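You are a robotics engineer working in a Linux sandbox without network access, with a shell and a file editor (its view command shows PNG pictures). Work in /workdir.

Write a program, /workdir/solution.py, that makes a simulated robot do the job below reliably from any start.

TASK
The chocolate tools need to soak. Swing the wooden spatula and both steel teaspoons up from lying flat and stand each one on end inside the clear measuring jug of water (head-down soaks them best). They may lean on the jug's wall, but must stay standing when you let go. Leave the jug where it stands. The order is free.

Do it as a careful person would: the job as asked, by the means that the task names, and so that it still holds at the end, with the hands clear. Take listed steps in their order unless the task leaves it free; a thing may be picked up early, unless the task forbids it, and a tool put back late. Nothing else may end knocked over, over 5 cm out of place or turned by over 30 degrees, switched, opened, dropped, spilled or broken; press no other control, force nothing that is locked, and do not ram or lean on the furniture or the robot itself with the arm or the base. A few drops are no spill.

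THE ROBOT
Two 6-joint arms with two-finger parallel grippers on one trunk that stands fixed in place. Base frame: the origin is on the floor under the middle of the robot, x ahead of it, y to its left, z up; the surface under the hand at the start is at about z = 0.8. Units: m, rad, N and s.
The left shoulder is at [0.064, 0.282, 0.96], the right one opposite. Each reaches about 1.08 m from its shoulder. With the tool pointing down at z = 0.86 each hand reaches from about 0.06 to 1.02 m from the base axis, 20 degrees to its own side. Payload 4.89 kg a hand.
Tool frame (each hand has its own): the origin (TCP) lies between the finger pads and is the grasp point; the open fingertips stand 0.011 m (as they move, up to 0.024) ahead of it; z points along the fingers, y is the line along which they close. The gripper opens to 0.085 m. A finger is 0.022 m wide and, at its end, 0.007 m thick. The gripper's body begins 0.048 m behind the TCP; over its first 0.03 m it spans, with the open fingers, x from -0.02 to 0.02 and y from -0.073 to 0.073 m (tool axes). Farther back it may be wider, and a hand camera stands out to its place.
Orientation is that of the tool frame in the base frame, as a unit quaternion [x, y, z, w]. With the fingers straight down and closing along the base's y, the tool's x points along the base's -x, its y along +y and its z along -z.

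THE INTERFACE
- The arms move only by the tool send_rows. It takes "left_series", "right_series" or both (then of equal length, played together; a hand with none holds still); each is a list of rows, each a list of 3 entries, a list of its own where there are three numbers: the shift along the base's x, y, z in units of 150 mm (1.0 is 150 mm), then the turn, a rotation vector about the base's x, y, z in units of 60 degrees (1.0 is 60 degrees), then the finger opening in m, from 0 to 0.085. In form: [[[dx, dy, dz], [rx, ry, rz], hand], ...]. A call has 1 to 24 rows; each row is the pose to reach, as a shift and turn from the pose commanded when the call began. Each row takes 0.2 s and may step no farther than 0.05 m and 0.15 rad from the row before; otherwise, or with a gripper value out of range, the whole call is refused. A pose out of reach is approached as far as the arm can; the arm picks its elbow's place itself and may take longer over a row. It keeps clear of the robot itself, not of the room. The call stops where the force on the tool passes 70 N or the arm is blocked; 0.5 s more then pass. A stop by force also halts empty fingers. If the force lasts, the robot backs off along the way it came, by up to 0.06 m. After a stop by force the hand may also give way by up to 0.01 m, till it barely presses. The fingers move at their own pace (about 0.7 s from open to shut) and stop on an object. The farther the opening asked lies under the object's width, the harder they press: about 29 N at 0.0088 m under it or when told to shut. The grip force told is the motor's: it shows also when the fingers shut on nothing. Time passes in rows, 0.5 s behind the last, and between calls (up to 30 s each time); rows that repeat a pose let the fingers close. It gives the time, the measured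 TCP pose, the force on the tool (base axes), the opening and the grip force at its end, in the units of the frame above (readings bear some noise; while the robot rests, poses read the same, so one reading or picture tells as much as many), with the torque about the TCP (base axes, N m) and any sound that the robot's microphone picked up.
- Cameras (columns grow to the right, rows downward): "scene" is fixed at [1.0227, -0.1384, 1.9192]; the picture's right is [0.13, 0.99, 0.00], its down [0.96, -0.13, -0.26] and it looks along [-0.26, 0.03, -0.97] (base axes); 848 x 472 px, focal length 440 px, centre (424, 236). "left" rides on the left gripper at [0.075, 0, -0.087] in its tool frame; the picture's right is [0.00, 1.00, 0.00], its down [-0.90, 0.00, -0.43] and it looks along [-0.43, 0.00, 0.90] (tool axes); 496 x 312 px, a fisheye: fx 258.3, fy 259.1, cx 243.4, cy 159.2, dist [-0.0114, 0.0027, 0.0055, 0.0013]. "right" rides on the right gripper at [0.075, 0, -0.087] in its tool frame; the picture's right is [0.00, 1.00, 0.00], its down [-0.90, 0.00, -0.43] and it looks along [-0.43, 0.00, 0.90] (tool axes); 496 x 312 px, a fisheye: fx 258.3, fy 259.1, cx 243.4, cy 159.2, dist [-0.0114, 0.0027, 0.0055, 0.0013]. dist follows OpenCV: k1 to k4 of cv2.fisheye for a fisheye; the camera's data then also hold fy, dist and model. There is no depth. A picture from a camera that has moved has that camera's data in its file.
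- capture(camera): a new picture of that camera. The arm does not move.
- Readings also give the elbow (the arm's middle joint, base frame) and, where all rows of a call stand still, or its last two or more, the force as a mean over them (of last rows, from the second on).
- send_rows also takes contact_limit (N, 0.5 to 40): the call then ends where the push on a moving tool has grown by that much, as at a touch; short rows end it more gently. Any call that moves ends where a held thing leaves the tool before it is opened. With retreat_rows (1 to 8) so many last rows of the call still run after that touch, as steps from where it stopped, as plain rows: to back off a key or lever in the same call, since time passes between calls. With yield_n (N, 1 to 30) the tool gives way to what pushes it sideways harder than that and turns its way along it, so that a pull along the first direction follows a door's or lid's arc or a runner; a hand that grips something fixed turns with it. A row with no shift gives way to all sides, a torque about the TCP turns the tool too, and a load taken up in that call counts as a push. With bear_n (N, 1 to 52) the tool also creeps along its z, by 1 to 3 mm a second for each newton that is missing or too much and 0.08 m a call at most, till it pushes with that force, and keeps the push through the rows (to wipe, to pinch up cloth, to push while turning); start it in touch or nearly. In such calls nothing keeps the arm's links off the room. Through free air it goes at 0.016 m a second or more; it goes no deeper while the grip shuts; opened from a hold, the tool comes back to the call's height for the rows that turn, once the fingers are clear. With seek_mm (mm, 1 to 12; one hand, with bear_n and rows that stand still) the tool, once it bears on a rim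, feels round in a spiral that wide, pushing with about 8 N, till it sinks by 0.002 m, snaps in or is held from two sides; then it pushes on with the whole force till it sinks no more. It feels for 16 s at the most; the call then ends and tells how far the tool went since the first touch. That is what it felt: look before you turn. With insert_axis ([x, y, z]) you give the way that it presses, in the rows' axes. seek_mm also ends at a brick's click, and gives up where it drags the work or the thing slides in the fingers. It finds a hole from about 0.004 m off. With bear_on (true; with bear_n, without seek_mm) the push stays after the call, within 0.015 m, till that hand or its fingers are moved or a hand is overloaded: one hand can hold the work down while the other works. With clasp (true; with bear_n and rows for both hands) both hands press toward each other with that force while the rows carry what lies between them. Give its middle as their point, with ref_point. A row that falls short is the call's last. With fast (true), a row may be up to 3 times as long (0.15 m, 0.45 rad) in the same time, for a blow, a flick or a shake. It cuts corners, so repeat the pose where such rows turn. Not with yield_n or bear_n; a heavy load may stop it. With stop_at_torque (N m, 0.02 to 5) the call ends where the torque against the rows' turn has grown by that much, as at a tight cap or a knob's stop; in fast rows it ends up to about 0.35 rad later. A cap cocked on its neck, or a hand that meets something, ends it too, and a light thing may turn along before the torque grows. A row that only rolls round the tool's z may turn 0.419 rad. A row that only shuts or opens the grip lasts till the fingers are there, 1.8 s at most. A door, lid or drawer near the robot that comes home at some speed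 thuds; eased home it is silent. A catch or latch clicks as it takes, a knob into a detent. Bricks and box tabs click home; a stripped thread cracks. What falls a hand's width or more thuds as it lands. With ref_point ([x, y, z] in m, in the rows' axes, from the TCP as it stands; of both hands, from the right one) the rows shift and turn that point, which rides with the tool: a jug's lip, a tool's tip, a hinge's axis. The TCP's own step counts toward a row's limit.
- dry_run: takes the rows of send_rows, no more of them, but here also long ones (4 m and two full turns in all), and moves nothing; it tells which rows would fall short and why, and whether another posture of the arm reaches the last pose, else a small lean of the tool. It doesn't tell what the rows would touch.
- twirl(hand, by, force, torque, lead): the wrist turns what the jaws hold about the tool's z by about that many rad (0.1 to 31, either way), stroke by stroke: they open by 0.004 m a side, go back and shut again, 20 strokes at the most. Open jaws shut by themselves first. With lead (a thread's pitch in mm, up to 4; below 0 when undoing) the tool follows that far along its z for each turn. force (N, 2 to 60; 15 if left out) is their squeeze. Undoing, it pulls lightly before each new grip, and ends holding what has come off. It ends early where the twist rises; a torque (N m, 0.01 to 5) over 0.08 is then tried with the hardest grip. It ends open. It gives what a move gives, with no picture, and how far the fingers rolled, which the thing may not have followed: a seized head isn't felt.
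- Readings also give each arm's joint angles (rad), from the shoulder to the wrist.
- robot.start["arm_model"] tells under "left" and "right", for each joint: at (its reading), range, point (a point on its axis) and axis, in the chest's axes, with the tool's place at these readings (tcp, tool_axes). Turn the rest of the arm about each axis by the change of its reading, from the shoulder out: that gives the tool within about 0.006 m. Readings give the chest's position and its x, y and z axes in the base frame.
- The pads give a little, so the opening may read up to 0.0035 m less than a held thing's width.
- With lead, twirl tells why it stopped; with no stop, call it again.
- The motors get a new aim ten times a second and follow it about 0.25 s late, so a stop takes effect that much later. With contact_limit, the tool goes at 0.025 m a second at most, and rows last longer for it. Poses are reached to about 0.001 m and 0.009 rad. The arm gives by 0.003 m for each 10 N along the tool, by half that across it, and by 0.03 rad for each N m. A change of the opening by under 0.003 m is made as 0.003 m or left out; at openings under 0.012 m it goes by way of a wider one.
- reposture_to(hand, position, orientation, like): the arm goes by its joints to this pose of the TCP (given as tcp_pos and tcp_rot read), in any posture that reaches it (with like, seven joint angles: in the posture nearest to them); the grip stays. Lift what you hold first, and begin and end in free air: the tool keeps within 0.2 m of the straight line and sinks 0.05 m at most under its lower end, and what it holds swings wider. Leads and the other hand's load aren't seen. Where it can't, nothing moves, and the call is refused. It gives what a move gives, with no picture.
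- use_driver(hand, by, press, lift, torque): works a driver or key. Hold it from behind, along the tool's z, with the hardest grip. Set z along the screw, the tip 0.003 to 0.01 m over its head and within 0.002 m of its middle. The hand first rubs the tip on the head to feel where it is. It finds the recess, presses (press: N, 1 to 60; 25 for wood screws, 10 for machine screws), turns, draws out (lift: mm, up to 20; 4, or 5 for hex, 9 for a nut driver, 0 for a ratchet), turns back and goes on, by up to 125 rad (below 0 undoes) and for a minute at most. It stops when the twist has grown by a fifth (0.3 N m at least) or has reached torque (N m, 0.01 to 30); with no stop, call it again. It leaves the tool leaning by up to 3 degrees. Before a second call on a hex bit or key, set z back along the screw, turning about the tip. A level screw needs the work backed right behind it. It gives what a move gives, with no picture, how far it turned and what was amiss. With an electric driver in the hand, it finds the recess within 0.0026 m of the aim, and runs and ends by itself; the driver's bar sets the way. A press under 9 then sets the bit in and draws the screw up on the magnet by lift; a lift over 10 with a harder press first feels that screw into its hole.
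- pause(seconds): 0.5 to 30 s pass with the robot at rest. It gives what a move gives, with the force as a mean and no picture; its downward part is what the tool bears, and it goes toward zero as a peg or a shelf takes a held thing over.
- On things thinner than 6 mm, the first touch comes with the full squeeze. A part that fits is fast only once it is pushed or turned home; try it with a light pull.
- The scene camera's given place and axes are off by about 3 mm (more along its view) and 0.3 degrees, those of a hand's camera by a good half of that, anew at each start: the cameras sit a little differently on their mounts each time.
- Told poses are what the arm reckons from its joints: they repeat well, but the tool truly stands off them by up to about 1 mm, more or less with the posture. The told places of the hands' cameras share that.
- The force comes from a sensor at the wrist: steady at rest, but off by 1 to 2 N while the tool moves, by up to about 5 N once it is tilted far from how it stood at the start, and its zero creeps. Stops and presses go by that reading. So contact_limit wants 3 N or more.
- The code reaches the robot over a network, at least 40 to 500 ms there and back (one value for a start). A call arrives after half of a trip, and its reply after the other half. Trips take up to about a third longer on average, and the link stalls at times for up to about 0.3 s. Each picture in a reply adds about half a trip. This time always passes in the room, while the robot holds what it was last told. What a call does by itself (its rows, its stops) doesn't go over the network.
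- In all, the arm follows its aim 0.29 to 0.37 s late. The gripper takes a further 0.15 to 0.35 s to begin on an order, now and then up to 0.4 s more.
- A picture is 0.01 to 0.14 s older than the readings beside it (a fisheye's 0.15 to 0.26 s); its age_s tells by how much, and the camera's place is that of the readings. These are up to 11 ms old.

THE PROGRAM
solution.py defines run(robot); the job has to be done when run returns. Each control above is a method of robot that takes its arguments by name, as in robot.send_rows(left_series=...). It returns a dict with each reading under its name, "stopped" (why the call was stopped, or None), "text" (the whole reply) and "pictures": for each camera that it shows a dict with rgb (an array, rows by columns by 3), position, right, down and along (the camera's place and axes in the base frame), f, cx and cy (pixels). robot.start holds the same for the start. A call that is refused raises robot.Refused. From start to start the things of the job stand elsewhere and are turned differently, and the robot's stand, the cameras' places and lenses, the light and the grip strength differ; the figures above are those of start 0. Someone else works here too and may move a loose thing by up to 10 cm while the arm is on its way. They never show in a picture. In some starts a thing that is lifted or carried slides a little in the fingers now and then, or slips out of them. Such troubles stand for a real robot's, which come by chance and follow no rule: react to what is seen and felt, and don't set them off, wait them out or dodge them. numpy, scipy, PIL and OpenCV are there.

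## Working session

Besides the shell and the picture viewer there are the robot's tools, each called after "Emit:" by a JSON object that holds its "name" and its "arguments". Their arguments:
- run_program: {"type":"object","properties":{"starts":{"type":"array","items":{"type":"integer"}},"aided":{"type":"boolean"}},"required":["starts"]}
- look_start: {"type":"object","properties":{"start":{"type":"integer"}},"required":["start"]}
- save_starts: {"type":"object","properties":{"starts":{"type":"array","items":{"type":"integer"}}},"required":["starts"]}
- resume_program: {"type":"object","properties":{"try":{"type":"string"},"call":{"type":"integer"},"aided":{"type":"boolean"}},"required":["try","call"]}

Start 0 reads:
time: 0.0
left_tcp_pos: [0.5834, 0.3015, 1.1623]
left_tcp_rot: [-0.001, 1.0, 0.0, 0.0]
left_wrist_force: [0.0, 0.0, 0.0]
left_ft_torque: [0.0, 0.0, 0.0]
left_finger_gap: 0.0851
left_gripper_force: 0.1
left_joint angles: [-0.03, 0.066, 0.0, 1.452, 1.518, 1.571, -0.028]
left_elbow: [0.089, 0.4139, 1.3842]
right_tcp_pos: [0.5722, -0.3282, 1.1693]
right_tcp_rot: [0.0, 1.0, 0.0, 0.001]
right_wrist_force: [0.0, 0.0, 0.0]
right_ft_torque: [0.0, 0.0, 0.0]
right_finger_gap: 0.0851
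right_gripper_force: 0.0
right_joint angles: [-0.084, 0.026, 0.0, 1.477, 1.504, 1.571, -0.082]
right_elbow: [0.0721, -0.4139, 1.3849]
chest position: [-0.0001, -0.0, 0.96]
chest axes: [[1.0, 0.0, 0.0], [0.0, 1.0, 0.0], [0.0, 0.0, 1.0]]
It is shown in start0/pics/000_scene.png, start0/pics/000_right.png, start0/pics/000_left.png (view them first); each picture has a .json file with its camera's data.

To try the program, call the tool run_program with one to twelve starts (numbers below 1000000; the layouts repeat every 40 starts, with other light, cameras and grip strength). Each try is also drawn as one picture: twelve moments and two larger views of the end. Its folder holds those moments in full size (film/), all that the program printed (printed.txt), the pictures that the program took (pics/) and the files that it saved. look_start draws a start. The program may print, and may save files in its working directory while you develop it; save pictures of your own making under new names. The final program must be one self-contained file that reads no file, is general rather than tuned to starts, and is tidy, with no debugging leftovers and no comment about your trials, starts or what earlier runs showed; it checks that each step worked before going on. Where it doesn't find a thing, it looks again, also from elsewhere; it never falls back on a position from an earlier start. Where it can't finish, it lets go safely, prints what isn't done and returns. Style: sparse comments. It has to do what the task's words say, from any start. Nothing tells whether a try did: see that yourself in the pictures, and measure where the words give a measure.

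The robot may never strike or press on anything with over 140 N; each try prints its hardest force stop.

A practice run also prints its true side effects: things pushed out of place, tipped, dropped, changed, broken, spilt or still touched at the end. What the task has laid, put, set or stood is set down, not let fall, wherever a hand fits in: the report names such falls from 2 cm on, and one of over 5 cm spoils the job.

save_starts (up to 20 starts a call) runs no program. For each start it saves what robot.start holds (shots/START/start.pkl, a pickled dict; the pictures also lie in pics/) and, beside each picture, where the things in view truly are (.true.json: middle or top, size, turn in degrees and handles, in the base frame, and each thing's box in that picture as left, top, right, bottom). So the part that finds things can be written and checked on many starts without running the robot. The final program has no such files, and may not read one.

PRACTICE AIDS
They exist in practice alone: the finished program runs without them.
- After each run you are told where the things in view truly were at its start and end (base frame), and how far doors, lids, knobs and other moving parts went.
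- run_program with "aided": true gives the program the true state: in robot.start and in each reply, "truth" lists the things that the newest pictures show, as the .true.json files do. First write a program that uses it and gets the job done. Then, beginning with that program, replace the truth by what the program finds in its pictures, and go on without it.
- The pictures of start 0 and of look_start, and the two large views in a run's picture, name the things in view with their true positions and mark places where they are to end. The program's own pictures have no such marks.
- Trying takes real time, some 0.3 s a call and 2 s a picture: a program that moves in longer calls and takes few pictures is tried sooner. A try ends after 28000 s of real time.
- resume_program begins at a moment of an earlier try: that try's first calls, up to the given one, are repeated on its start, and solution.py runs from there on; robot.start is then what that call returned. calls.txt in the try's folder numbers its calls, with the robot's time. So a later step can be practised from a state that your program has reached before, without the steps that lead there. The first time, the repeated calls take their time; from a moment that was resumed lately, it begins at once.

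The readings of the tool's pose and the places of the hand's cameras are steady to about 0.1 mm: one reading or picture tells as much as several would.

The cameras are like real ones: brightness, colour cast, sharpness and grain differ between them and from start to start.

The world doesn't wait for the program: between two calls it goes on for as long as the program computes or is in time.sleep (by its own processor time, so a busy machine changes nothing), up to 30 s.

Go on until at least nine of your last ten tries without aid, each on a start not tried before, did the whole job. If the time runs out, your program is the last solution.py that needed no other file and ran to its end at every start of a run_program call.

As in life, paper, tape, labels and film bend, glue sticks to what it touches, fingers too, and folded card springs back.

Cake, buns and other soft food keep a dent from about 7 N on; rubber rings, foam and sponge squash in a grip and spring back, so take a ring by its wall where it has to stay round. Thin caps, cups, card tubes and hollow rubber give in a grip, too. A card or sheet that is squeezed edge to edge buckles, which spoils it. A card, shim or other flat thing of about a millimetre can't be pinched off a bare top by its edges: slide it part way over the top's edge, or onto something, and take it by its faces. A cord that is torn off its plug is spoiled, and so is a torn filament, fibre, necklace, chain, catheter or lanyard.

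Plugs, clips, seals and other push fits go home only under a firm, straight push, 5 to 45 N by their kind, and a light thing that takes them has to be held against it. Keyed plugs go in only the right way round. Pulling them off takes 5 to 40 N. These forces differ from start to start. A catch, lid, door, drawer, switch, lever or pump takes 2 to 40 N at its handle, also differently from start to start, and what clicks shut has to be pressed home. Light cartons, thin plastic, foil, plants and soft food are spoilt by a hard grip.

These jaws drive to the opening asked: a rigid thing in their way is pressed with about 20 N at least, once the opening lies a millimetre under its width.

```bash
cd /workdir; ls -laR . | head -50; cat start0/pics/*.json; nproc; free -g; python3 -c "import numpy, scipy, cv2, PIL; print(numpy.__version__, scipy.__version__, cv2.__version__, PIL.__version__)"; python3 --version; pip list 2>/dev/null
```

```text
.:
total 16
drwxr-xr-x  4 agent agent 4096 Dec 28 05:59 .
drwxr-xr-x 22 root  root  4096 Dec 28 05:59 ..
drwxr-xr-x  2 agent agent 4096 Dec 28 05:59 pics
drwxr-xr-x  3 agent agent 4096 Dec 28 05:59 start0

./pics:
total 8
drwxr-xr-x 2 agent agent 4096 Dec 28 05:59 .
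drwxr-xr-x 4 agent agent 4096 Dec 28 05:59 ..

./start0:
total 12
drwxr-xr-x 3 agent agent 4096 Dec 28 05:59 .
drwxr-xr-x 4 agent agent 4096 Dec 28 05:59 ..
drwxr-xr-x 2 agent agent 4096 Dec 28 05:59 pics

./start0/pics:
total 968
drwxr-xr-x 2 agent agent   4096 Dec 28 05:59 .
drwxr-xr-x 3 agent agent   4096 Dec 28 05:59 ..
-rw-r--r-- 1 agent agent    272 Jan  1  1970 000_left.json
-rw-r--r-- 1 agent agent 188794 Jan  1  1970 000_left.png
-rw-r--r-- 1 agent agent    270 Jan  1  1970 000_right.json
-rw-r--r-- 1 agent agent 240250 Jan  1  1970 000_right.png
-rw-r--r-- 1 agent agent    197 Jan  1  1970 000_scene.json
-rw-r--r-- 1 agent agent 535486 Jan  1  1970 000_scene.png
{"position": [0.5087, 0.3011, 1.2502], "right": [-0.0001, 1.0, -0.0003], "down": [0.9032, 0.0002, 0.4293], "along": [0.4293, -0.0002, -0.9032], "f": 258.3, "cx": 243.4, "cy": 159.2, "fy": 259.1, "dist": [-0.0114, 0.0027, 0.0055, 0.0013], "model": "fisheye", "age_s": 0.18}{"position": [0.4974, -0.3287, 1.2563], "right": [0.0011, 1.0, -0.0], "down": [0.9022, -0.001, 0.4314], "along": [0.4314, -0.0005, -0.9022], "f": 258.3, "cx": 243.4, "cy": 159.2, "fy": 259.1, "dist": [-0.0114, 0.0027, 0.0055, 0.0013], "model": "fisheye", "age_s": 0.174}{"position": [1.0227, -0.1384, 1.9192], "right": [0.1326, 0.9912, 0.0], "down": [0.9574, -0.1281, -0.259], "along": [-0.2567, 0.0343, -0.9659], "f": 440.4, "cx": 424.0, "cy": 236.0, "age_s": 0.131}2
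               total        used        free      shared  buff/cache   available
Mem:               3           0           3           0           0           3
Swap:              0           0           0
2.3.5 1.16.1 4.12.0 12.3.0
Python 3.13.15
```

View /workdir/start0/pics/000_scene.png

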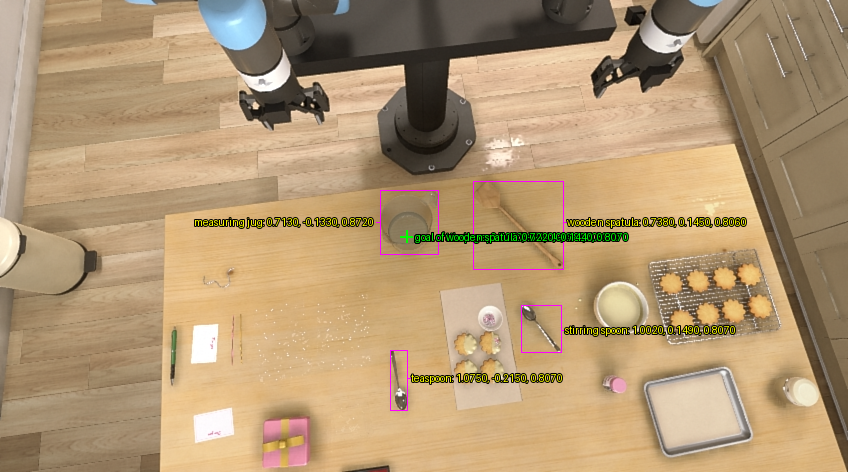

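View /workdir/start0/pics/000_right.png

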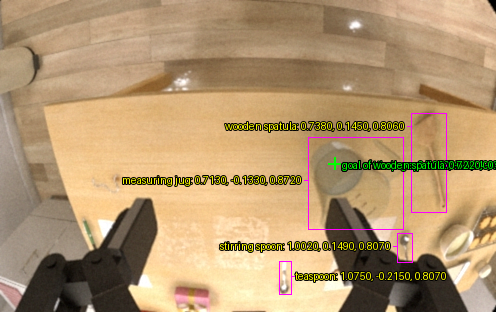

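View /workdir/start0/pics/000_left.png

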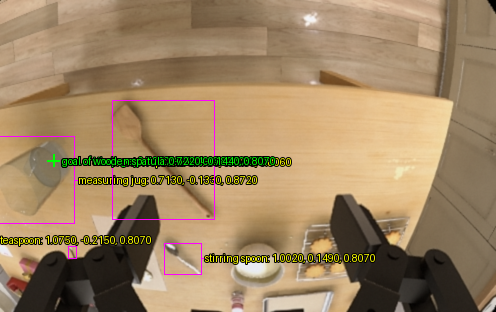

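Emit:
{"name": "save_starts", "arguments": {"starts": [0,1,2,3,4,5,6,7,8,9,10,11,12,13,14,15,16,17,18,19]}}

```text
shots/0: start.pkl, pics/000_scene.true.json, pics/000_right.true.json, pics/000_left.true.json
shots/1: start.pkl, pics/000_scene.true.json, pics/000_right.true.json, pics/000_left.true.json
shots/2: start.pkl, pics/000_scene.true.json, pics/000_right.true.json, pics/000_left.true.json
shots/3: start.pkl, pics/000_scene.true.json, pics/000_right.true.json, pics/000_left.true.json
shots/4: start.pkl, pics/000_scene.true.json, pics/000_right.true.json, pics/000_left.true.json
shots/5: start.pkl, pics/000_scene.true.json, pics/000_right.true.json, pics/000_left.true.json
shots/6: start.pkl, pics/000_scene.true.json, pics/000_right.true.json, pics/000_left.true.json
shots/7: start.pkl, pics/000_scene.true.json, pics/000_right.true.json, pics/000_left.true.json
shots/8: start.pkl, pics/000_scene.true.json, pics/000_right.true.json, pics/000_left.true.json
shots/9: start.pkl, pics/000_scene.true.json, pics/000_right.true.json, pics/000_left.true.json
shots/10: start.pkl, pics/000_scene.true.json, pics/000_right.true.json, pics/000_left.true.json
shots/11: start.pkl, pics/000_scene.true.json, pics/000_right.true.json, pics/000_left.true.json
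shots/12: start.pkl, pics/000_scene.true.json, pics/000_right.true.json, pics/000_left.true.json
shots/13: start.pkl, pics/000_scene.true.json, pics/000_right.true.json, pics/000_left.true.json
shots/14: start.pkl, pics/000_scene.true.json, pics/000_right.true.json, pics/000_left.true.json
shots/15: start.pkl, pics/000_scene.true.json, pics/000_right.true.json, pics/000_left.true.json
shots/16: start.pkl, pics/000_scene.true.json, pics/000_right.true.json, pics/000_left.true.json
shots/17: start.pkl, pics/000_scene.true.json, pics/000_right.true.json, pics/000_left.true.json
shots/18: start.pkl, pics/000_scene.true.json, pics/000_right.true.json, pics/000_left.true.json
shots/19: start.pkl, pics/000_scene.true.json, pics/000_right.true.json, pics/000_left.true.json
```

```bash
cd /workdir; ls -la shots/0 shots/0/pics; cat shots/0/pics/000_scene.true.json; echo; python3 -c "
import pickle, numpy as np
s=pickle.load(open('shots/0/start.pkl','rb'))
def show(d,ind=0):
    for k,v in d.items():
        if isinstance(v,dict):
            print(' '*ind+k); show(v,ind+2)
        elif isinstance(v,np.ndarray): print(' '*ind+k, v.shape, v.dtype, v if v.size<10 else '')
        else: print(' '*ind+k, repr(v)[:1500])
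show(s)
"
```

```text
shots/0:
total 2100
drwxr-xr-x  3 agent agent    4096 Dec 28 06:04 .
drwxr-xr-x 22 agent agent    4096 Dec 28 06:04 ..
drwxr-xr-x  2 agent agent    4096 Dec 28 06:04 pics
-rw-r--r--  1 agent agent 2134165 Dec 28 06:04 start.pkl

shots/0/pics:
total 1000
drwxr-xr-x 2 agent agent   4096 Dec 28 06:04 .
drwxr-xr-x 3 agent agent   4096 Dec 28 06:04 ..
-rw-r--r-- 1 agent agent    272 Jan  1  1970 000_left.json
-rw-r--r-- 1 agent agent 189276 Jan  1  1970 000_left.png
-rw-r--r-- 1 agent agent    856 Jan  1  1970 000_left.true.json
-rw-r--r-- 1 agent agent    270 Jan  1  1970 000_right.json
-rw-r--r-- 1 agent agent 246040 Jan  1  1970 000_right.png
-rw-r--r-- 1 agent agent    860 Jan  1  1970 000_right.true.json
-rw-r--r-- 1 agent agent    197 Jan  1  1970 000_scene.json
-rw-r--r-- 1 agent agent 548598 Jan  1  1970 000_scene.png
-rw-r--r-- 1 agent agent    860 Jan  1  1970 000_scene.true.json
{"time_s": 0.0, "things": [{"name": "stirring spoon", "centre": [1.002, 0.149, 0.807], "size": [0.14, 0.029, 0.014], "yaw": -149.0, "tilt": 0, "foot_top_z": [0.8, 0.814], "handles": [[1.019, 0.159, 0.807]], "box": [521, 305, 561, 352]}, {"name": "measuring jug", "centre": [0.713, -0.133, 0.872], "size": [0.173, 0.12, 0.145], "yaw": 130.0, "tilt": 0, "foot_top_z": [0.8, 0.945], "handles": [[0.661, -0.071, 0.88]], "box": [380, 190, 438, 254]}, {"name": "teaspoon", "centre": [1.075, -0.215, 0.807], "size": [0.14, 0.029, 0.014], "yaw": 5.0, "tilt": 0, "foot_top_z": [0.8, 0.814], "handles": [[1.056, -0.217, 0.807]], "box": [390, 350, 407, 410]}, {"name": "wooden spatula", "centre": [0.738, 0.145, 0.806], "size": [0.297, 0.057, 0.011], "yaw": -144.0, "tilt": 0, "foot_top_z": [0.8, 0.811], "handles": [[0.788, 0.181, 0.806]], "box": [473, 181, 563, 269]}]}
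stopped None
text 'time: 0.0\nleft_tcp_pos: [0.5834, 0.3015, 1.1623]\nleft_tcp_rot: [-0.001, 1.0, 0.0, 0.0]\nleft_wrist_force: [0.0, 0.0, 0.0]\nleft_ft_torque: [0.0, 0.0, 0.0]\nleft_finger_gap: 0.0851\nleft_gripper_force: 0.1\nleft_joint angles: [-0.03, 0.066, 0.0, 1.452, 1.518, 1.571, -0.028]\nleft_elbow: [0.089, 0.4139, 1.3842]\nright_tcp_pos: [0.5722, -0.3282, 1.1693]\nright_tcp_rot: [0.0, 1.0, 0.0, 0.001]\nright_wrist_force: [0.0, 0.0, 0.0]\nright_ft_torque: [0.0, 0.0, 0.0]\nright_finger_gap: 0.0851\nright_gripper_force: 0.0\nright_joint angles: [-0.084, 0.026, 0.0, 1.477, 1.504, 1.571, -0.082]\nright_elbow: [0.0721, -0.4139, 1.3849]\nchest position: [-0.0001, -0.0, 0.96]\nchest axes: [[1.0, 0.0, 0.0], [0.0, 1.0, 0.0], [0.0, 0.0, 1.0]]'
time 0.0
left_tcp_pos [0.5834, 0.3015, 1.1623]
left_tcp_rot [-0.001, 1.0, 0.0, 0.0]
left_wrist_force [0.0, 0.0, 0.0]
left_ft_torque [0.0, 0.0, 0.0]
left_finger_gap 0.0851
left_gripper_force 0.1
left_joint angles [-0.03, 0.066, 0.0, 1.452, 1.518, 1.571, -0.028]
left_elbow [0.089, 0.4139, 1.3842]
right_tcp_pos [0.5722, -0.3282, 1.1693]
right_tcp_rot [0.0, 1.0, 0.0, 0.001]
right_wrist_force [0.0, 0.0, 0.0]
right_ft_torque [0.0, 0.0, 0.0]
right_finger_gap 0.0851
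right_gripper_force 0.0
right_joint angles [-0.084, 0.026, 0.0, 1.477, 1.504, 1.571, -0.082]
right_elbow [0.0721, -0.4139, 1.3849]
chest position [-0.0001, -0.0, 0.96]
chest axes [[1.0, 0.0, 0.0], [0.0, 1.0, 0.0], [0.0, 0.0, 1.0]]
pictures
  scene
    position (3,) float64 [ 1.0227 -0.1384  1.9192]
    right (3,) float64 [0.1326 0.9912 0.    ]
    down (3,) float64 [ 0.9574 -0.1281 -0.259 ]
    along (3,) float64 [-0.2567  0.0343 -0.9659]
    f 440.4
    cx 424.0
    cy 236.0
    age_s 0.131
    rgb (472, 848, 3) uint8 
  right
    position (3,) float64 [ 0.4974 -0.3287  1.2563]
    right (3,) float64 [ 0.0011  1.     -0.    ]
    down (3,) float64 [ 0.9022 -0.001   0.4314]
    along (3,) float64 [ 4.314e-01 -5.000e-04 -9.022e-01]
    f 258.3
    cx 243.4
    cy 159.2
    fy 259.1
    dist (4,) float64 [-0.0114  0.0027  0.0055  0.0013]
    model 'fisheye'
    age_s 0.174
    rgb (312, 496, 3) uint8 
  left
    position (3,) float64 [0.5087 0.3011 1.2502]
    right (3,) float64 [-1.e-04  1.e+00 -3.e-04]
    down (3,) float64 [9.032e-01 2.000e-04 4.293e-01]
    along (3,) float64 [ 4.293e-01 -2.000e-04 -9.032e-01]
    f 258.3
    cx 243.4
    cy 159.2
    fy 259.1
    dist (4,) float64 [-0.0114  0.0027  0.0055  0.0013]
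    model 'fisheye'
    age_s 0.18
    rgb (312, 496, 3) uint8 
arm_model
  left
    at [-0.02967, 0.06702, 0.0, 1.45159, 1.51774, 1.57062, -0.02862]
    range [[-2.96706, 2.96706], [-1.65806, 1.95477], [0.0, 0.0], [0.03491, 2.86234], [-1.15192, 4.76475], [-2.96706, 2.96706], [-3.05433, 3.05433]]
    point [[0.06, 0.42, 0.0], [0.0641, 0.2821, 0.0], [0.0641, 0.2821, 0.0], [0.0887, 0.4138, 0.424], [0.48, 0.4255, 0.4445], [0.4837, 0.2985, 0.4445], [0.5836, 0.3015, 0.3444]]
    axis [[0.0, 0.0, -1.0], [-0.0297, 0.9996, 0.0], [0.0, 0.0, 0.0], [-0.0297, 0.9996, 0.0], [0.0297, -0.9996, 0.0], [0.9996, 0.0297, -0.0009], [0.0009, 0.0002, 1.0]]
    slides [False, False, False, False, False, False, False]
    tcp [0.5835, 0.3015, 0.2023]
    tool_axes [[-1.0, -0.0011, 0.0009], [-0.0011, 1.0, -0.0002], [-0.0009, -0.0002, -1.0]]
  right
    at [-0.08308, 0.02688, 0.0, 1.47655, 1.50482, 1.57097, -0.0829]
    range [[-2.96706, 2.96706], [-1.65806, 1.95477], [0.0, 0.0], [0.03491, 2.86234], [-1.15192, 4.76475], [-2.96706, 2.96706], [-3.05433, 3.05433]]
    point [[0.06, -0.42, 0.0], [0.0715, -0.2825, 0.0], [0.0715, -0.2825, 0.0], [0.0719, -0.414, 0.4248], [0.4617, -0.4465, 0.4513], [0.4723, -0.3199, 0.4513], [0.572, -0.3282, 0.3514]]
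    axis [[0.0, 0.0, 1.0], [0.0831, 0.9965, 0.0], [0.0, 0.0, 0.0], [0.0831, 0.9965, 0.0], [-0.0831, -0.9965, 0.0], [-0.9965, 0.0831, -0.0014], [0.0014, -0.0002, -1.0]]
    slides [False, False, False, False, False, False, False]
    tcp [0.5722, -0.3283, 0.2094]
    tool_axes [[-1.0, 0.0003, -0.0014], [0.0003, 1.0, -0.0002], [0.0014, -0.0002, -1.0]]
```

```bash
cd /workdir; python3 -c "
import json
for i in range(20):
    t=json.load(open(f'shots/{i}/pics/000_scene.true.json'))
    print(i, json.dumps(t)[:1500])
"
```

```text
0 {"time_s": 0.0, "things": [{"name": "stirring spoon", "centre": [1.002, 0.149, 0.807], "size": [0.14, 0.029, 0.014], "yaw": -149.0, "tilt": 0, "foot_top_z": [0.8, 0.814], "handles": [[1.019, 0.159, 0.807]], "box": [521, 305, 561, 352]}, {"name": "measuring jug", "centre": [0.713, -0.133, 0.872], "size": [0.173, 0.12, 0.145], "yaw": 130.0, "tilt": 0, "foot_top_z": [0.8, 0.945], "handles": [[0.661, -0.071, 0.88]], "box": [380, 190, 438, 254]}, {"name": "teaspoon", "centre": [1.075, -0.215, 0.807], "size": [0.14, 0.029, 0.014], "yaw": 5.0, "tilt": 0, "foot_top_z": [0.8, 0.814], "handles": [[1.056, -0.217, 0.807]], "box": [390, 350, 407, 410]}, {"name": "wooden spatula", "centre": [0.738, 0.145, 0.806], "size": [0.297, 0.057, 0.011], "yaw": -144.0, "tilt": 0, "foot_top_z": [0.8, 0.811], "handles": [[0.788, 0.181, 0.806]], "box": [473, 181, 563, 269]}]}
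1 {"time_s": 0.0, "things": [{"name": "stirring spoon", "centre": [1.082, 0.175, 0.807], "size": [0.14, 0.029, 0.014], "yaw": -124.0, "tilt": 0, "foot_top_z": [0.8, 0.814], "handles": [[1.093, 0.191, 0.807]], "box": [462, 381, 516, 412]}, {"name": "measuring jug", "centre": [0.775, 0.019, 0.872], "size": [0.173, 0.12, 0.145], "yaw": -139.0, "tilt": 0, "foot_top_z": [0.8, 0.945], "handles": [[0.715, -0.034, 0.88]], "box": [377, 247, 435, 307]}, {"name": "teaspoon", "centre": [0.942, -0.148, 0.807], "size": [0.14, 0.029, 0.014], "yaw": 146.0, "tilt": 0, "foot_top_z": [0.8, 0.814], "handles": [[0.958, -0.159, 0.807]], "box": [335, 332, 365, 386]}, {"name": "wooden spatula", "centre": [0.746, 0.299, 0.806], "size": [0.297, 0.057, 0.011], "yaw": -23.0, "tilt": 0, "foot_top_z": [0.8, 0.811], "handles": [[0.69, 0.323, 0.806]], "box": [487, 210, 520, 313]}]}
2 {"time_s": 0.0, "things": [{"name": "stirring spoon", "centre": [0.971, 0.15, 0.807], "size": [0.14, 0.029, 0.014], "yaw": -63.0, "tilt": 0, "foot_top_z": [0.8, 0.814], "handles": [[0.962, 0.167, 0.807]], "box": [430, 398, 491, 417]}, {"name": "measuring jug", "centre": [0.692, -0.068, 0.872], "size": [0.173, 0.12, 0.145], "yaw": 45.0, "tilt": 0, "foot_top_z": [0.8, 0.945], "handles": [[0.749, -0.011, 0.88]], "box": [369, 214, 425, 291]}, {"name": "teaspoon", "centre": [1.016, -0.16, 0.807], "size": [0.14, 0.029, 0.014], "yaw": -73.0, "tilt": 0, "foot_top_z": [0.8, 0.814], "handles": [[1.01, -0.142, 0.807]], "box": [291, 380, 353, 393]}, {"name": "wooden spatula", "centre": [0.749, 0.212, 0.806], "size": [0.297, 0.057, 0.011], "yaw": 27.0, "tilt": 0, "foot_top_z": [0.8, 0.811], "handles": [[0.694, 0.184, 0.806]], "box": [493, 255, 537, 384]}]}
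3 {"time_s": 0.0, "things": [{"name": "stirring spoon", "centre": [0.85, 0.317, 0.807], "size": [0.14, 0.029, 0.014], "yaw": -54.0, "tilt": 0, "foot_top_z": [0.8, 0.814], "handles": [[0.838, 0.333, 0.807]], "box": [345, 292, 365, 335]}, {"name": "measuring jug", "centre": [0.746, -0.274, 0.872], "size": [0.173, 0.12, 0.145], "yaw": 82.0, "tilt": 0, "foot_top_z": [0.8, 0.945], "handles": [[0.758, -0.194, 0.88]], "box": [415, 98, 456, 162]}, {"name": "teaspoon", "centre": [1.05, -0.157, 0.807], "size": [0.14, 0.029, 0.014], "yaw": -33.0, "tilt": 0, "foot_top_z": [0.8, 0.814], "handles": [[1.034, -0.147, 0.807]], "box": [318, 138, 349, 170]}, {"name": "wooden spatula", "centre": [0.622, 0.422, 0.806], "size": [0.297, 0.057, 0.011], "yaw": -86.0, "tilt": 0, "foot_top_z": [0.8, 0.811], "handles": [[0.618, 0.483, 0.806]], "box": [408, 316, 437, 418]}]}
4 {"time_s": 0.0, "things": [{"name": "stirring spoon", "centre": [0.835, 0.155, 0.807], "size": [0.14, 0.029, 0.014], "yaw": -39.0, "tilt": 0, "foot_top_z": [0.8, 0.814], "handles": [[0.82, 0.167, 0.807]], "box": [497, 242, 523, 294]}, {"name": "measuring jug", "centre": [0.689, -0.153, 0.872], "size": [0.173, 0.12, 0.145], "yaw": -140.0, "tilt": 0, "foot_top_z": [0.8, 0.945], "handles": [[0.627, -0.205, 0.88]], "box": [334, 203, 399, 265]}, {"name": "teaspoon", "centre": [0.994, -0.214, 0.807], "size": [0.14, 0.029, 0.014], "yaw": 32.0, "tilt": 0, "foot_top_z": [0.8, 0.814], "handles": [[0.978, -0.225, 0.807]], "box": [353, 351, 398, 397]}, {"name": "wooden spatula", "centre": [0.667, 0.146, 0.806], "size": [0.297, 0.057, 0.011], "yaw": -75.0, "tilt": 0, "foot_top_z": [0.8, 0.811], "handles": [[0.651, 0.205, 0.806]], "box": [432, 173, 540, 241]}]}
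5 {"time_s": 0.0, "things": [{"name": "stirring spoon", "centre": [0.979, 0.176, 0.807], "size": [0.14, 0.029, 0.014], "yaw": -165.0, "tilt": 0, "foot_top_z": [0.8, 0.814], "handles": [[0.998, 0.181, 0.807]], "box": [540, 303, 585, 351]}, {"name": "measuring jug", "centre": [0.816, -0.284, 0.872], "size": [0.173, 0.12, 0.145], "yaw": -74.0, "tilt": 0, "foot_top_z": [0.8, 0.945], "handles": [[0.839, -0.361, 0.88]], "box": [304, 316, 375, 387]}, {"name": "teaspoon", "centre": [0.964, -0.135, 0.807], "size": [0.14, 0.029, 0.014], "yaw": 165.0, "tilt": 0, "foot_top_z": [0.8, 0.814], "handles": [[0.983, -0.14, 0.807]], "box": [426, 354, 446, 419]}, {"name": "wooden spatula", "centre": [0.679, 0.247, 0.806], "size": [0.297, 0.057, 0.011], "yaw": 93.0, "tilt": 0, "foot_top_z": [0.8, 0.811], "handles": [[0.682, 0.186, 0.806]], "box": [469, 168, 578, 234]}]}
6 {"time_s": 0.0, "things": [{"name": "stirring spoon", "centre": [0.991, 0.155, 0.807], "size": [0.14, 0.029, 0.014], "yaw": -40.0, "tilt": 0, "foot_top_z": [0.8, 0.814], "handles": [[0.976, 0.167, 0.807]], "box": [355, 389, 413, 402]}, {"name": "measuring jug", "centre": [0.623, -0.173, 0.872], "size": [0.173, 0.12, 0.145], "yaw": 141.0, "tilt": 0, "foot_top_z": [0.8, 0.945], "handles": [[0.56, -0.122, 0.88]], "box": [372, 158, 447, 217]}, {"name": "teaspoon", "centre": [1.029, -0.149, 0.807], "size": [0.14, 0.029, 0.014], "yaw": 13.0, "tilt": 0, "foot_top_z": [0.8, 0.814], "handles": [[1.01, -0.154, 0.807]], "box": [273, 286, 312, 333]}, {"name": "wooden spatula", "centre": [0.569, 0.102, 0.806], "size": [0.297, 0.057, 0.011], "yaw": -90.0, "tilt": 0, "foot_top_z": [0.8, 0.811], "handles": [[0.569, 0.163, 0.806]], "box": [452, 215, 541, 310]}]}
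7 {"time_s": 0.0, "things": [{"name": "stirring spoon", "centre": [0.932, 0.118, 0.807], "size": [0.14, 0.029, 0.014], "yaw": 15.0, "tilt": 0, "foot_top_z": [0.8, 0.814], "handles": [[0.913, 0.113, 0.807]], "box": [329, 388, 378, 448]}, {"name": "measuring jug", "centre": [0.732, -0.101, 0.872], "size": [0.173, 0.12, 0.145], "yaw": 89.0, "tilt": 0, "foot_top_z": [0.8, 0.945], "handles": [[0.733, -0.02, 0.88]], "box": [336, 220, 400, 304]}, {"name": "teaspoon", "centre": [0.902, -0.216, 0.807], "size": [0.14, 0.029, 0.014], "yaw": -12.0, "tilt": 0, "foot_top_z": [0.8, 0.814], "handles": [[0.883, -0.212, 0.807]], "box": [252, 267, 313, 295]}, {"name": "wooden spatula", "centre": [0.676, 0.17, 0.806], "size": [0.297, 0.057, 0.011], "yaw": -54.0, "tilt": 0, "foot_top_z": [0.8, 0.811], "handles": [[0.64, 0.22, 0.806]], "box": [402, 327, 544, 388]}]}
8 {"time_s": 0.0, "things": [{"name": "stirring spoon", "centre": [1.059, 0.123, 0.807], "size": [0.14, 0.029, 0.014], "yaw": 32.0, "tilt": 0, "foot_top_z": [0.8, 0.814], "handles": [[1.043, 0.113, 0.807]], "box": [555, 224, 619, 245]}, {"name": "measuring jug", "centre": [0.717, -0.144, 0.872], "size": [0.173, 0.12, 0.145], "yaw": -18.0, "tilt": 0, "foot_top_z": [0.8, 0.945], "handles": [[0.793, -0.169, 0.88]], "box": [354, 263, 432, 332]}, {"name": "teaspoon", "centre": [1.055, -0.235, 0.807], "size": [0.14, 0.029, 0.014], "yaw": 170.0, "tilt": 0, "foot_top_z": [0.8, 0.814], "handles": [[1.074, -0.238, 0.807]], "box": [507, 380, 568, 416]}, {"name": "wooden spatula", "centre": [0.812, 0.171, 0.806], "size": [0.297, 0.057, 0.011], "yaw": -109.0, "tilt": 0, "foot_top_z": [0.8, 0.811], "handles": [[0.832, 0.229, 0.806]], "box": [434, 127, 526, 240]}]}
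9 {"time_s": 0.0, "things": [{"name": "stirring spoon", "centre": [1.031, 0.115, 0.807], "size": [0.14, 0.029, 0.014], "yaw": 173.0, "tilt": 0, "foot_top_z": [0.8, 0.814], "handles": [[1.05, 0.113, 0.807]], "box": [441, 370, 459, 427]}, {"name": "measuring jug", "centre": [0.79, -0.107, 0.872], "size": [0.173, 0.12, 0.145], "yaw": -49.0, "tilt": 0, "foot_top_z": [0.8, 0.945], "handles": [[0.842, -0.168, 0.88]], "box": [345, 255, 405, 310]}, {"name": "teaspoon", "centre": [0.963, -0.218, 0.807], "size": [0.14, 0.029, 0.014], "yaw": -131.0, "tilt": 0, "foot_top_z": [0.8, 0.814], "handles": [[0.976, -0.203, 0.807]], "box": [311, 330, 344, 373]}, {"name": "wooden spatula", "centre": [0.727, 0.245, 0.806], "size": [0.297, 0.057, 0.011], "yaw": -69.0, "tilt": 0, "foot_top_z": [0.8, 0.811], "handles": [[0.705, 0.302, 0.806]], "box": [455, 277, 559, 311]}]}
10 {"time_s": 0.0, "things": [{"name": "stirring spoon", "centre": [1.024, 0.247, 0.807], "size": [0.14, 0.029, 0.014], "yaw": -19.0, "tilt": 0, "foot_top_z": [0.8, 0.814], "handles": [[1.006, 0.253, 0.807]], "box": [562, 258, 594, 308]}, {"name": "measuring jug", "centre": [0.826, -0.117, 0.872], "size": [0.173, 0.12, 0.145], "yaw": 79.0, "tilt": 0, "foot_top_z": [0.8, 0.945], "handles": [[0.84, -0.038, 0.88]], "box": [373, 282, 447, 344]}, {"name": "teaspoon", "centre": [1.042, -0.11, 0.807], "size": [0.14, 0.029, 0.014], "yaw": -58.0, "tilt": 0, "foot_top_z": [0.8, 0.814], "handles": [[1.032, -0.094, 0.807]], "box": [466, 358, 486, 421]}, {"name": "wooden spatula", "centre": [0.759, 0.153, 0.806], "size": [0.297, 0.057, 0.011], "yaw": 22.0, "tilt": 0, "foot_top_z": [0.8, 0.811], "handles": [[0.702, 0.13, 0.806]], "box": [423, 204, 531, 263]}]}
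11 {"time_s": 0.0, "things": [{"name": "stirring spoon", "centre": [0.957, 0.087, 0.807], "size": [0.14, 0.029, 0.014], "yaw": -40.0, "tilt": 0, "foot_top_z": [0.8, 0.814], "handles": [[0.942, 0.099, 0.807]], "box": [345, 386, 412, 409]}, {"name": "measuring jug", "centre": [0.734, -0.133, 0.872], "size": [0.173, 0.12, 0.145], "yaw": -112.0, "tilt": 0, "foot_top_z": [0.8, 0.945], "handles": [[0.704, -0.207, 0.88]], "box": [323, 199, 387, 277]}, {"name": "teaspoon", "centre": [0.957, -0.196, 0.807], "size": [0.14, 0.029, 0.014], "yaw": 162.0, "tilt": 0, "foot_top_z": [0.8, 0.814], "handles": [[0.975, -0.202, 0.807]], "box": [243, 293, 299, 335]}, {"name": "wooden spatula", "centre": [0.732, 0.19, 0.806], "size": [0.297, 0.057, 0.011], "yaw": 51.0, "tilt": 0, "foot_top_z": [0.8, 0.811], "handles": [[0.693, 0.142, 0.806]], "box": [461, 266, 515, 410]}]}
12 {"time_s": 0.0, "things": [{"name": "stirring spoon", "centre": [1.056, 0.214, 0.807], "size": [0.14, 0.029, 0.014], "yaw": 3.0, "tilt": 0, "foot_top_z": [0.8, 0.814], "handles": [[1.037, 0.213, 0.807]], "box": [541, 298, 584, 337]}, {"name": "measuring jug", "centre": [0.669, -0.052, 0.872], "size": [0.173, 0.12, 0.145], "yaw": 25.0, "tilt": 0, "foot_top_z": [0.8, 0.945], "handles": [[0.742, -0.018, 0.88]], "box": [355, 233, 420, 289]}, {"name": "teaspoon", "centre": [1.001, -0.117, 0.807], "size": [0.14, 0.029, 0.014], "yaw": -51.0, "tilt": 0, "foot_top_z": [0.8, 0.814], "handles": [[0.989, -0.102, 0.807]], "box": [446, 359, 460, 418]}, {"name": "wooden spatula", "centre": [0.664, 0.284, 0.806], "size": [0.297, 0.057, 0.011], "yaw": -25.0, "tilt": 0, "foot_top_z": [0.8, 0.811], "handles": [[0.608, 0.31, 0.806]], "box": [461, 152, 505, 246]}]}
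13 {"time_s": 0.0, "things": [{"name": "stirring spoon", "centre": [0.868, 0.117, 0.807], "size": [0.14, 0.029, 0.014], "yaw": -51.0, "tilt": 0, "foot_top_z": [0.8, 0.814], "handles": [[0.856, 0.132, 0.807]], "box": [442, 348, 499, 369]}, {"name": "measuring jug", "centre": [0.653, -0.205, 0.872], "size": [0.173, 0.12, 0.145], "yaw": -50.0, "tilt": 0, "foot_top_z": [0.8, 0.945], "handles": [[0.705, -0.267, 0.88]], "box": [346, 178, 421, 239]}, {"name": "teaspoon", "centre": [1.109, -0.274, 0.807], "size": [0.14, 0.029, 0.014], "yaw": -162.0, "tilt": 0, "foot_top_z": [0.8, 0.814], "handles": [[1.127, -0.268, 0.807]], "box": [269, 350, 284, 412]}, {"name": "wooden spatula", "centre": [0.711, 0.174, 0.806], "size": [0.297, 0.057, 0.011], "yaw": -74.0, "tilt": 0, "foot_top_z": [0.8, 0.811], "handles": [[0.694, 0.233, 0.806]], "box": [457, 285, 582, 321]}]}
14 {"time_s": 0.0, "things": [{"name": "stirring spoon", "centre": [0.902, 0.08, 0.807], "size": [0.14, 0.029, 0.014], "yaw": -151.0, "tilt": 0, "foot_top_z": [0.8, 0.814], "handles": [[0.919, 0.09, 0.807]], "box": [325, 365, 350, 429]}, {"name": "measuring jug", "centre": [0.671, -0.223, 0.872], "size": [0.173, 0.12, 0.145], "yaw": 177.0, "tilt": 0, "foot_top_z": [0.8, 0.945], "handles": [[0.591, -0.219, 0.88]], "box": [283, 192, 352, 263]}, {"name": "teaspoon", "centre": [0.858, -0.19, 0.807], "size": [0.14, 0.029, 0.014], "yaw": 31.0, "tilt": 0, "foot_top_z": [0.8, 0.814], "handles": [[0.841, -0.2, 0.807]], "box": [259, 274, 284, 328]}, {"name": "wooden spatula", "centre": [0.647, 0.333, 0.806], "size": [0.297, 0.057, 0.011], "yaw": -144.0, "tilt": 0, "foot_top_z": [0.8, 0.811], "handles": [[0.697, 0.369, 0.806]], "box": [491, 330, 523, 469]}]}
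15 {"time_s": 0.0, "things": [{"name": "stirring spoon", "centre": [0.82, 0.155, 0.807], "size": [0.14, 0.029, 0.014], "yaw": -111.0, "tilt": 0, "foot_top_z": [0.8, 0.814], "handles": [[0.827, 0.173, 0.807]], "box": [516, 228, 562, 259]}, {"name": "measuring jug", "centre": [0.667, -0.16, 0.872], "size": [0.173, 0.12, 0.145], "yaw": 61.0, "tilt": 0, "foot_top_z": [0.8, 0.945], "handles": [[0.706, -0.09, 0.88]], "box": [371, 272, 448, 330]}, {"name": "teaspoon", "centre": [0.999, -0.157, 0.807], "size": [0.14, 0.029, 0.014], "yaw": -176.0, "tilt": 0, "foot_top_z": [0.8, 0.814], "handles": [[1.018, -0.156, 0.807]], "box": [501, 375, 554, 414]}, {"name": "wooden spatula", "centre": [0.589, 0.139, 0.806], "size": [0.297, 0.057, 0.011], "yaw": 111.0, "tilt": 1, "foot_top_z": [0.799, 0.812], "handles": [[0.611, 0.082, 0.806]], "box": [441, 142, 485, 249]}]}
16 {"time_s": 0.0, "things": [{"name": "stirring spoon", "centre": [1.084, 0.099, 0.807], "size": [0.14, 0.029, 0.014], "yaw": -173.0, "tilt": 0, "foot_top_z": [0.8, 0.814], "handles": [[1.103, 0.101, 0.807]], "box": [338, 61, 351, 117]}, {"name": "measuring jug", "centre": [0.732, -0.158, 0.872], "size": [0.173, 0.12, 0.145], "yaw": 1.0, "tilt": 0, "foot_top_z": [0.8, 0.945], "handles": [[0.812, -0.157, 0.88]], "box": [424, 193, 478, 270]}, {"name": "teaspoon", "centre": [0.923, -0.26, 0.807], "size": [0.14, 0.029, 0.014], "yaw": 30.0, "tilt": 0, "foot_top_z": [0.8, 0.814], "handles": [[0.906, -0.27, 0.807]], "box": [471, 129, 502, 178]}, {"name": "wooden spatula", "centre": [0.729, 0.096, 0.806], "size": [0.297, 0.057, 0.011], "yaw": 127.0, "tilt": 0, "foot_top_z": [0.8, 0.811], "handles": [[0.766, 0.047, 0.806]], "box": [292, 194, 394, 275]}]}
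17 {"time_s": 0.0, "things": [{"name": "stirring spoon", "centre": [1.032, 0.199, 0.807], "size": [0.14, 0.029, 0.014], "yaw": 3.0, "tilt": 0, "foot_top_z": [0.8, 0.814], "handles": [[1.013, 0.198, 0.807]], "box": [324, 392, 375, 437]}, {"name": "measuring jug", "centre": [0.729, -0.281, 0.872], "size": [0.173, 0.12, 0.145], "yaw": 88.0, "tilt": 0, "foot_top_z": [0.8, 0.945], "handles": [[0.732, -0.2, 0.88]], "box": [311, 143, 364, 211]}, {"name": "teaspoon", "centre": [0.96, -0.191, 0.807], "size": [0.14, 0.029, 0.014], "yaw": -95.0, "tilt": 0, "foot_top_z": [0.8, 0.814], "handles": [[0.961, -0.172, 0.807]], "box": [277, 244, 304, 289]}, {"name": "wooden spatula", "centre": [0.741, 0.293, 0.806], "size": [0.297, 0.057, 0.011], "yaw": -171.0, "tilt": 0, "foot_top_z": [0.8, 0.811], "handles": [[0.802, 0.302, 0.806]], "box": [430, 317, 523, 419]}]}
18 {"time_s": 0.0, "things": [{"name": "stirring spoon", "centre": [0.904, 0.18, 0.807], "size": [0.14, 0.029, 0.014], "yaw": 14.0, "tilt": 0, "foot_top_z": [0.8, 0.814], "handles": [[0.885, 0.175, 0.807]], "box": [314, 386, 380, 434]}, {"name": "measuring jug", "centre": [0.642, -0.118, 0.872], "size": [0.173, 0.12, 0.145], "yaw": 113.0, "tilt": 0, "foot_top_z": [0.8, 0.945], "handles": [[0.612, -0.044, 0.88]], "box": [388, 158, 462, 246]}, {"name": "teaspoon", "centre": [0.95, -0.096, 0.807], "size": [0.14, 0.029, 0.014], "yaw": 21.0, "tilt": 0, "foot_top_z": [0.8, 0.814], "handles": [[0.932, -0.103, 0.807]], "box": [253, 257, 312, 304]}, {"name": "wooden spatula", "centre": [0.67, 0.165, 0.806], "size": [0.297, 0.057, 0.011], "yaw": -107.0, "tilt": 0, "foot_top_z": [0.8, 0.811], "handles": [[0.688, 0.224, 0.806]], "box": [444, 280, 475, 443]}]}
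19 {"time_s": 0.0, "things": [{"name": "stirring spoon", "centre": [0.883, 0.166, 0.807], "size": [0.14, 0.029, 0.014], "yaw": 175.0, "tilt": 0, "foot_top_z": [0.8, 0.814], "handles": [[0.902, 0.164, 0.807]], "box": [427, 328, 458, 390]}, {"name": "measuring jug", "centre": [0.731, -0.095, 0.872], "size": [0.173, 0.12, 0.145], "yaw": -124.0, "tilt": 0, "foot_top_z": [0.8, 0.945], "handles": [[0.686, -0.162, 0.88]], "box": [316, 207, 378, 282]}, {"name": "teaspoon", "centre": [1.052, -0.113, 0.807], "size": [0.14, 0.029, 0.014], "yaw": 176.0, "tilt": 0, "foot_top_z": [0.8, 0.814], "handles": [[1.071, -0.114, 0.807]], "box": [274, 361, 306, 426]}, {"name": "wooden spatula", "centre": [0.731, 0.353, 0.806], "size": [0.297, 0.057, 0.011], "yaw": 1.0, "tilt": 0, "foot_top_z": [0.8, 0.811], "handles": [[0.67, 0.352, 0.806]], "box": [516, 254, 566, 389]}]}
```

```bash
cd /workdir; mkdir -p dev; cat > dev/mont.py <<'E'
import pickle, numpy as np, cv2, sys
from PIL import Image
def load(i): return pickle.load(open(f'/workdir/shots/{i}/start.pkl','rb'))
if __name__=='__main__':
    for k in range(0,20,4):
        ims=[load(i)['pictures']['scene']['rgb'] for i in range(k,k+4)]
        Image.fromarray(np.vstack([np.hstack(ims[:2]),np.hstack(ims[2:])])).save(f'/workdir/dev/m{k}.png')
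    for i in range(20):
        s=load(i); p=s['pictures']['scene']
        print(i,p['position'],p['along'],p['f'],p['rgb'].shape,s['left_tcp_pos'],s['right_tcp_pos'],s['chest position'], s['pictures']['left']['f'])
E
python3 dev/mont.py
```

```text
0 [ 1.0227 -0.1384  1.9192] [-0.2567  0.0343 -0.9659] 440.4 (472, 848, 3) [0.5834, 0.3015, 1.1623] [0.5722, -0.3282, 1.1693] [-0.0001, -0.0, 0.96] 258.3
1 [1.0924 0.0152 1.8928] [-0.3803  0.057  -0.9231] 421.7 (472, 848, 3) [0.5468, 0.3107, 1.1794] [0.3747, -0.1006, 1.2405] [0.0, 0.0002, 0.96] 258.3
2 [0.8988 0.0428 1.9451] [-0.2358 -0.0675 -0.9695] 485.7 (472, 848, 3) [0.5235, 0.2004, 1.1706] [0.4425, -0.1692, 1.2464] [-0.0, -0.0, 0.9602] 258.3
3 [0.6578 0.2069 2.0286] [ 0.0327 -0.1325 -0.9906] 390.3 (472, 848, 3) [0.4899, 0.2726, 1.175] [0.4439, -0.1673, 1.2127] [-0.0, -0.0, 0.96] 258.3
4 [ 0.975  -0.0946  1.9361] [-0.2279  0.0563 -0.972 ] 478.8 (472, 848, 3) [0.5258, 0.1937, 1.1693] [0.5205, -0.2081, 1.1934] [0.0001, -0.0001, 0.96] 258.3
5 [ 0.9431 -0.1588  1.9156] [-0.2582  0.1321 -0.957 ] 484.3 (472, 848, 3) [0.513, 0.225, 1.201] [0.432, -0.1964, 1.2651] [0.0001, -0.0001, 0.96] 258.3
6 [0.7975 0.0753 1.965 ] [-0.1122 -0.1284 -0.9854] 461.8 (472, 848, 3) [0.5409, 0.2579, 1.1606] [0.4868, -0.2778, 1.2143] [-0.0001, -0.0, 0.96] 258.3
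7 [0.8712 0.2851 1.8923] [-0.2434 -0.3338 -0.9107] 519.7 (472, 848, 3) [0.3717, 0.1109, 1.2445] [0.4419, -0.1719, 1.2551] [0.0001, -0.0002, 0.9599] 258.3
8 [ 0.7929 -0.1737  1.9679] [-0.0543  0.1595 -0.9857] 546.9 (472, 848, 3) [0.4529, 0.1394, 1.2274] [0.5079, -0.2367, 1.2027] [-0.0002, 0.0, 0.9601] 258.3
9 [1.0506 0.0556 1.9333] [-0.3689 -0.0511 -0.928 ] 410.0 (472, 848, 3) [0.5329, 0.1735, 1.1608] [0.3631, -0.1358, 1.2643] [-0.0, -0.0, 0.9602] 258.3
10 [ 0.9969 -0.2172  1.8625] [-0.2671  0.2322 -0.9353] 441.1 (472, 848, 3) [0.5098, 0.2336, 1.1662] [0.503, -0.2476, 1.1975] [-0.0002, 0.0, 0.96] 258.3
11 [0.8247 0.1014 1.9652] [-0.1591 -0.1149 -0.9806] 545.7 (472, 848, 3) [0.3702, 0.1164, 1.2618] [0.5077, -0.2362, 1.1903] [0.0001, 0.0001, 0.9601] 258.3
12 [ 0.9289 -0.1562  1.9301] [-0.238   0.2065 -0.949 ] 422.3 (472, 848, 3) [0.4701, 0.3053, 1.2105] [0.3656, -0.1314, 1.2546] [0.0001, -0.0002, 0.9601] 258.3
13 [ 0.8768 -0.0056  2.0399] [-0.1797 -0.0852 -0.98  ] 511.6 (472, 848, 3) [0.5734, 0.1809, 1.1589] [0.4304, -0.1988, 1.2527] [-0.0003, -0.0002, 0.9601] 258.3
14 [0.998  0.4275 2.2127] [-0.3164 -0.3136 -0.8953] 648.4 (472, 848, 3) [0.5203, 0.2091, 1.2143] [0.5348, -0.1703, 1.1606] [0.0001, -0.0001, 0.9601] 258.3
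15 [ 0.7759 -0.2562  1.9181] [-0.1659  0.213  -0.9629] 466.1 (472, 848, 3) [0.4495, 0.1513, 1.2428] [0.3635, -0.136, 1.2632] [-0.0, -0.0001, 0.96] 258.3
16 [ 0.7536 -0.0798  1.9363] [-0.039  -0.0164 -0.9991] 449.8 (472, 848, 3) [0.5233, 0.2014, 1.204] [0.4916, -0.2698, 1.2521] [0.0, -0.0001, 0.96] 258.3
17 [0.9157 0.3263 1.886 ] [-0.2398 -0.3152 -0.9182] 440.8 (472, 848, 3) [0.4977, 0.2577, 1.2441] [0.4988, -0.2566, 1.1917] [-0.0002, 0.0, 0.9599] 258.3
18 [0.7802 0.2467 1.8904] [-0.1065 -0.295  -0.9495] 566.0 (472, 848, 3) [0.502, 0.249, 1.163] [0.4556, -0.1326, 1.2017] [0.0, -0.0001, 0.9599] 258.3
19 [0.9181 0.1367 1.9484] [-0.235  -0.0783 -0.9688] 523.6 (472, 848, 3) [0.4328, 0.1946, 1.2592] [0.4593, -0.1183, 1.186] [-0.0, 0.0, 0.96] 258.3
```

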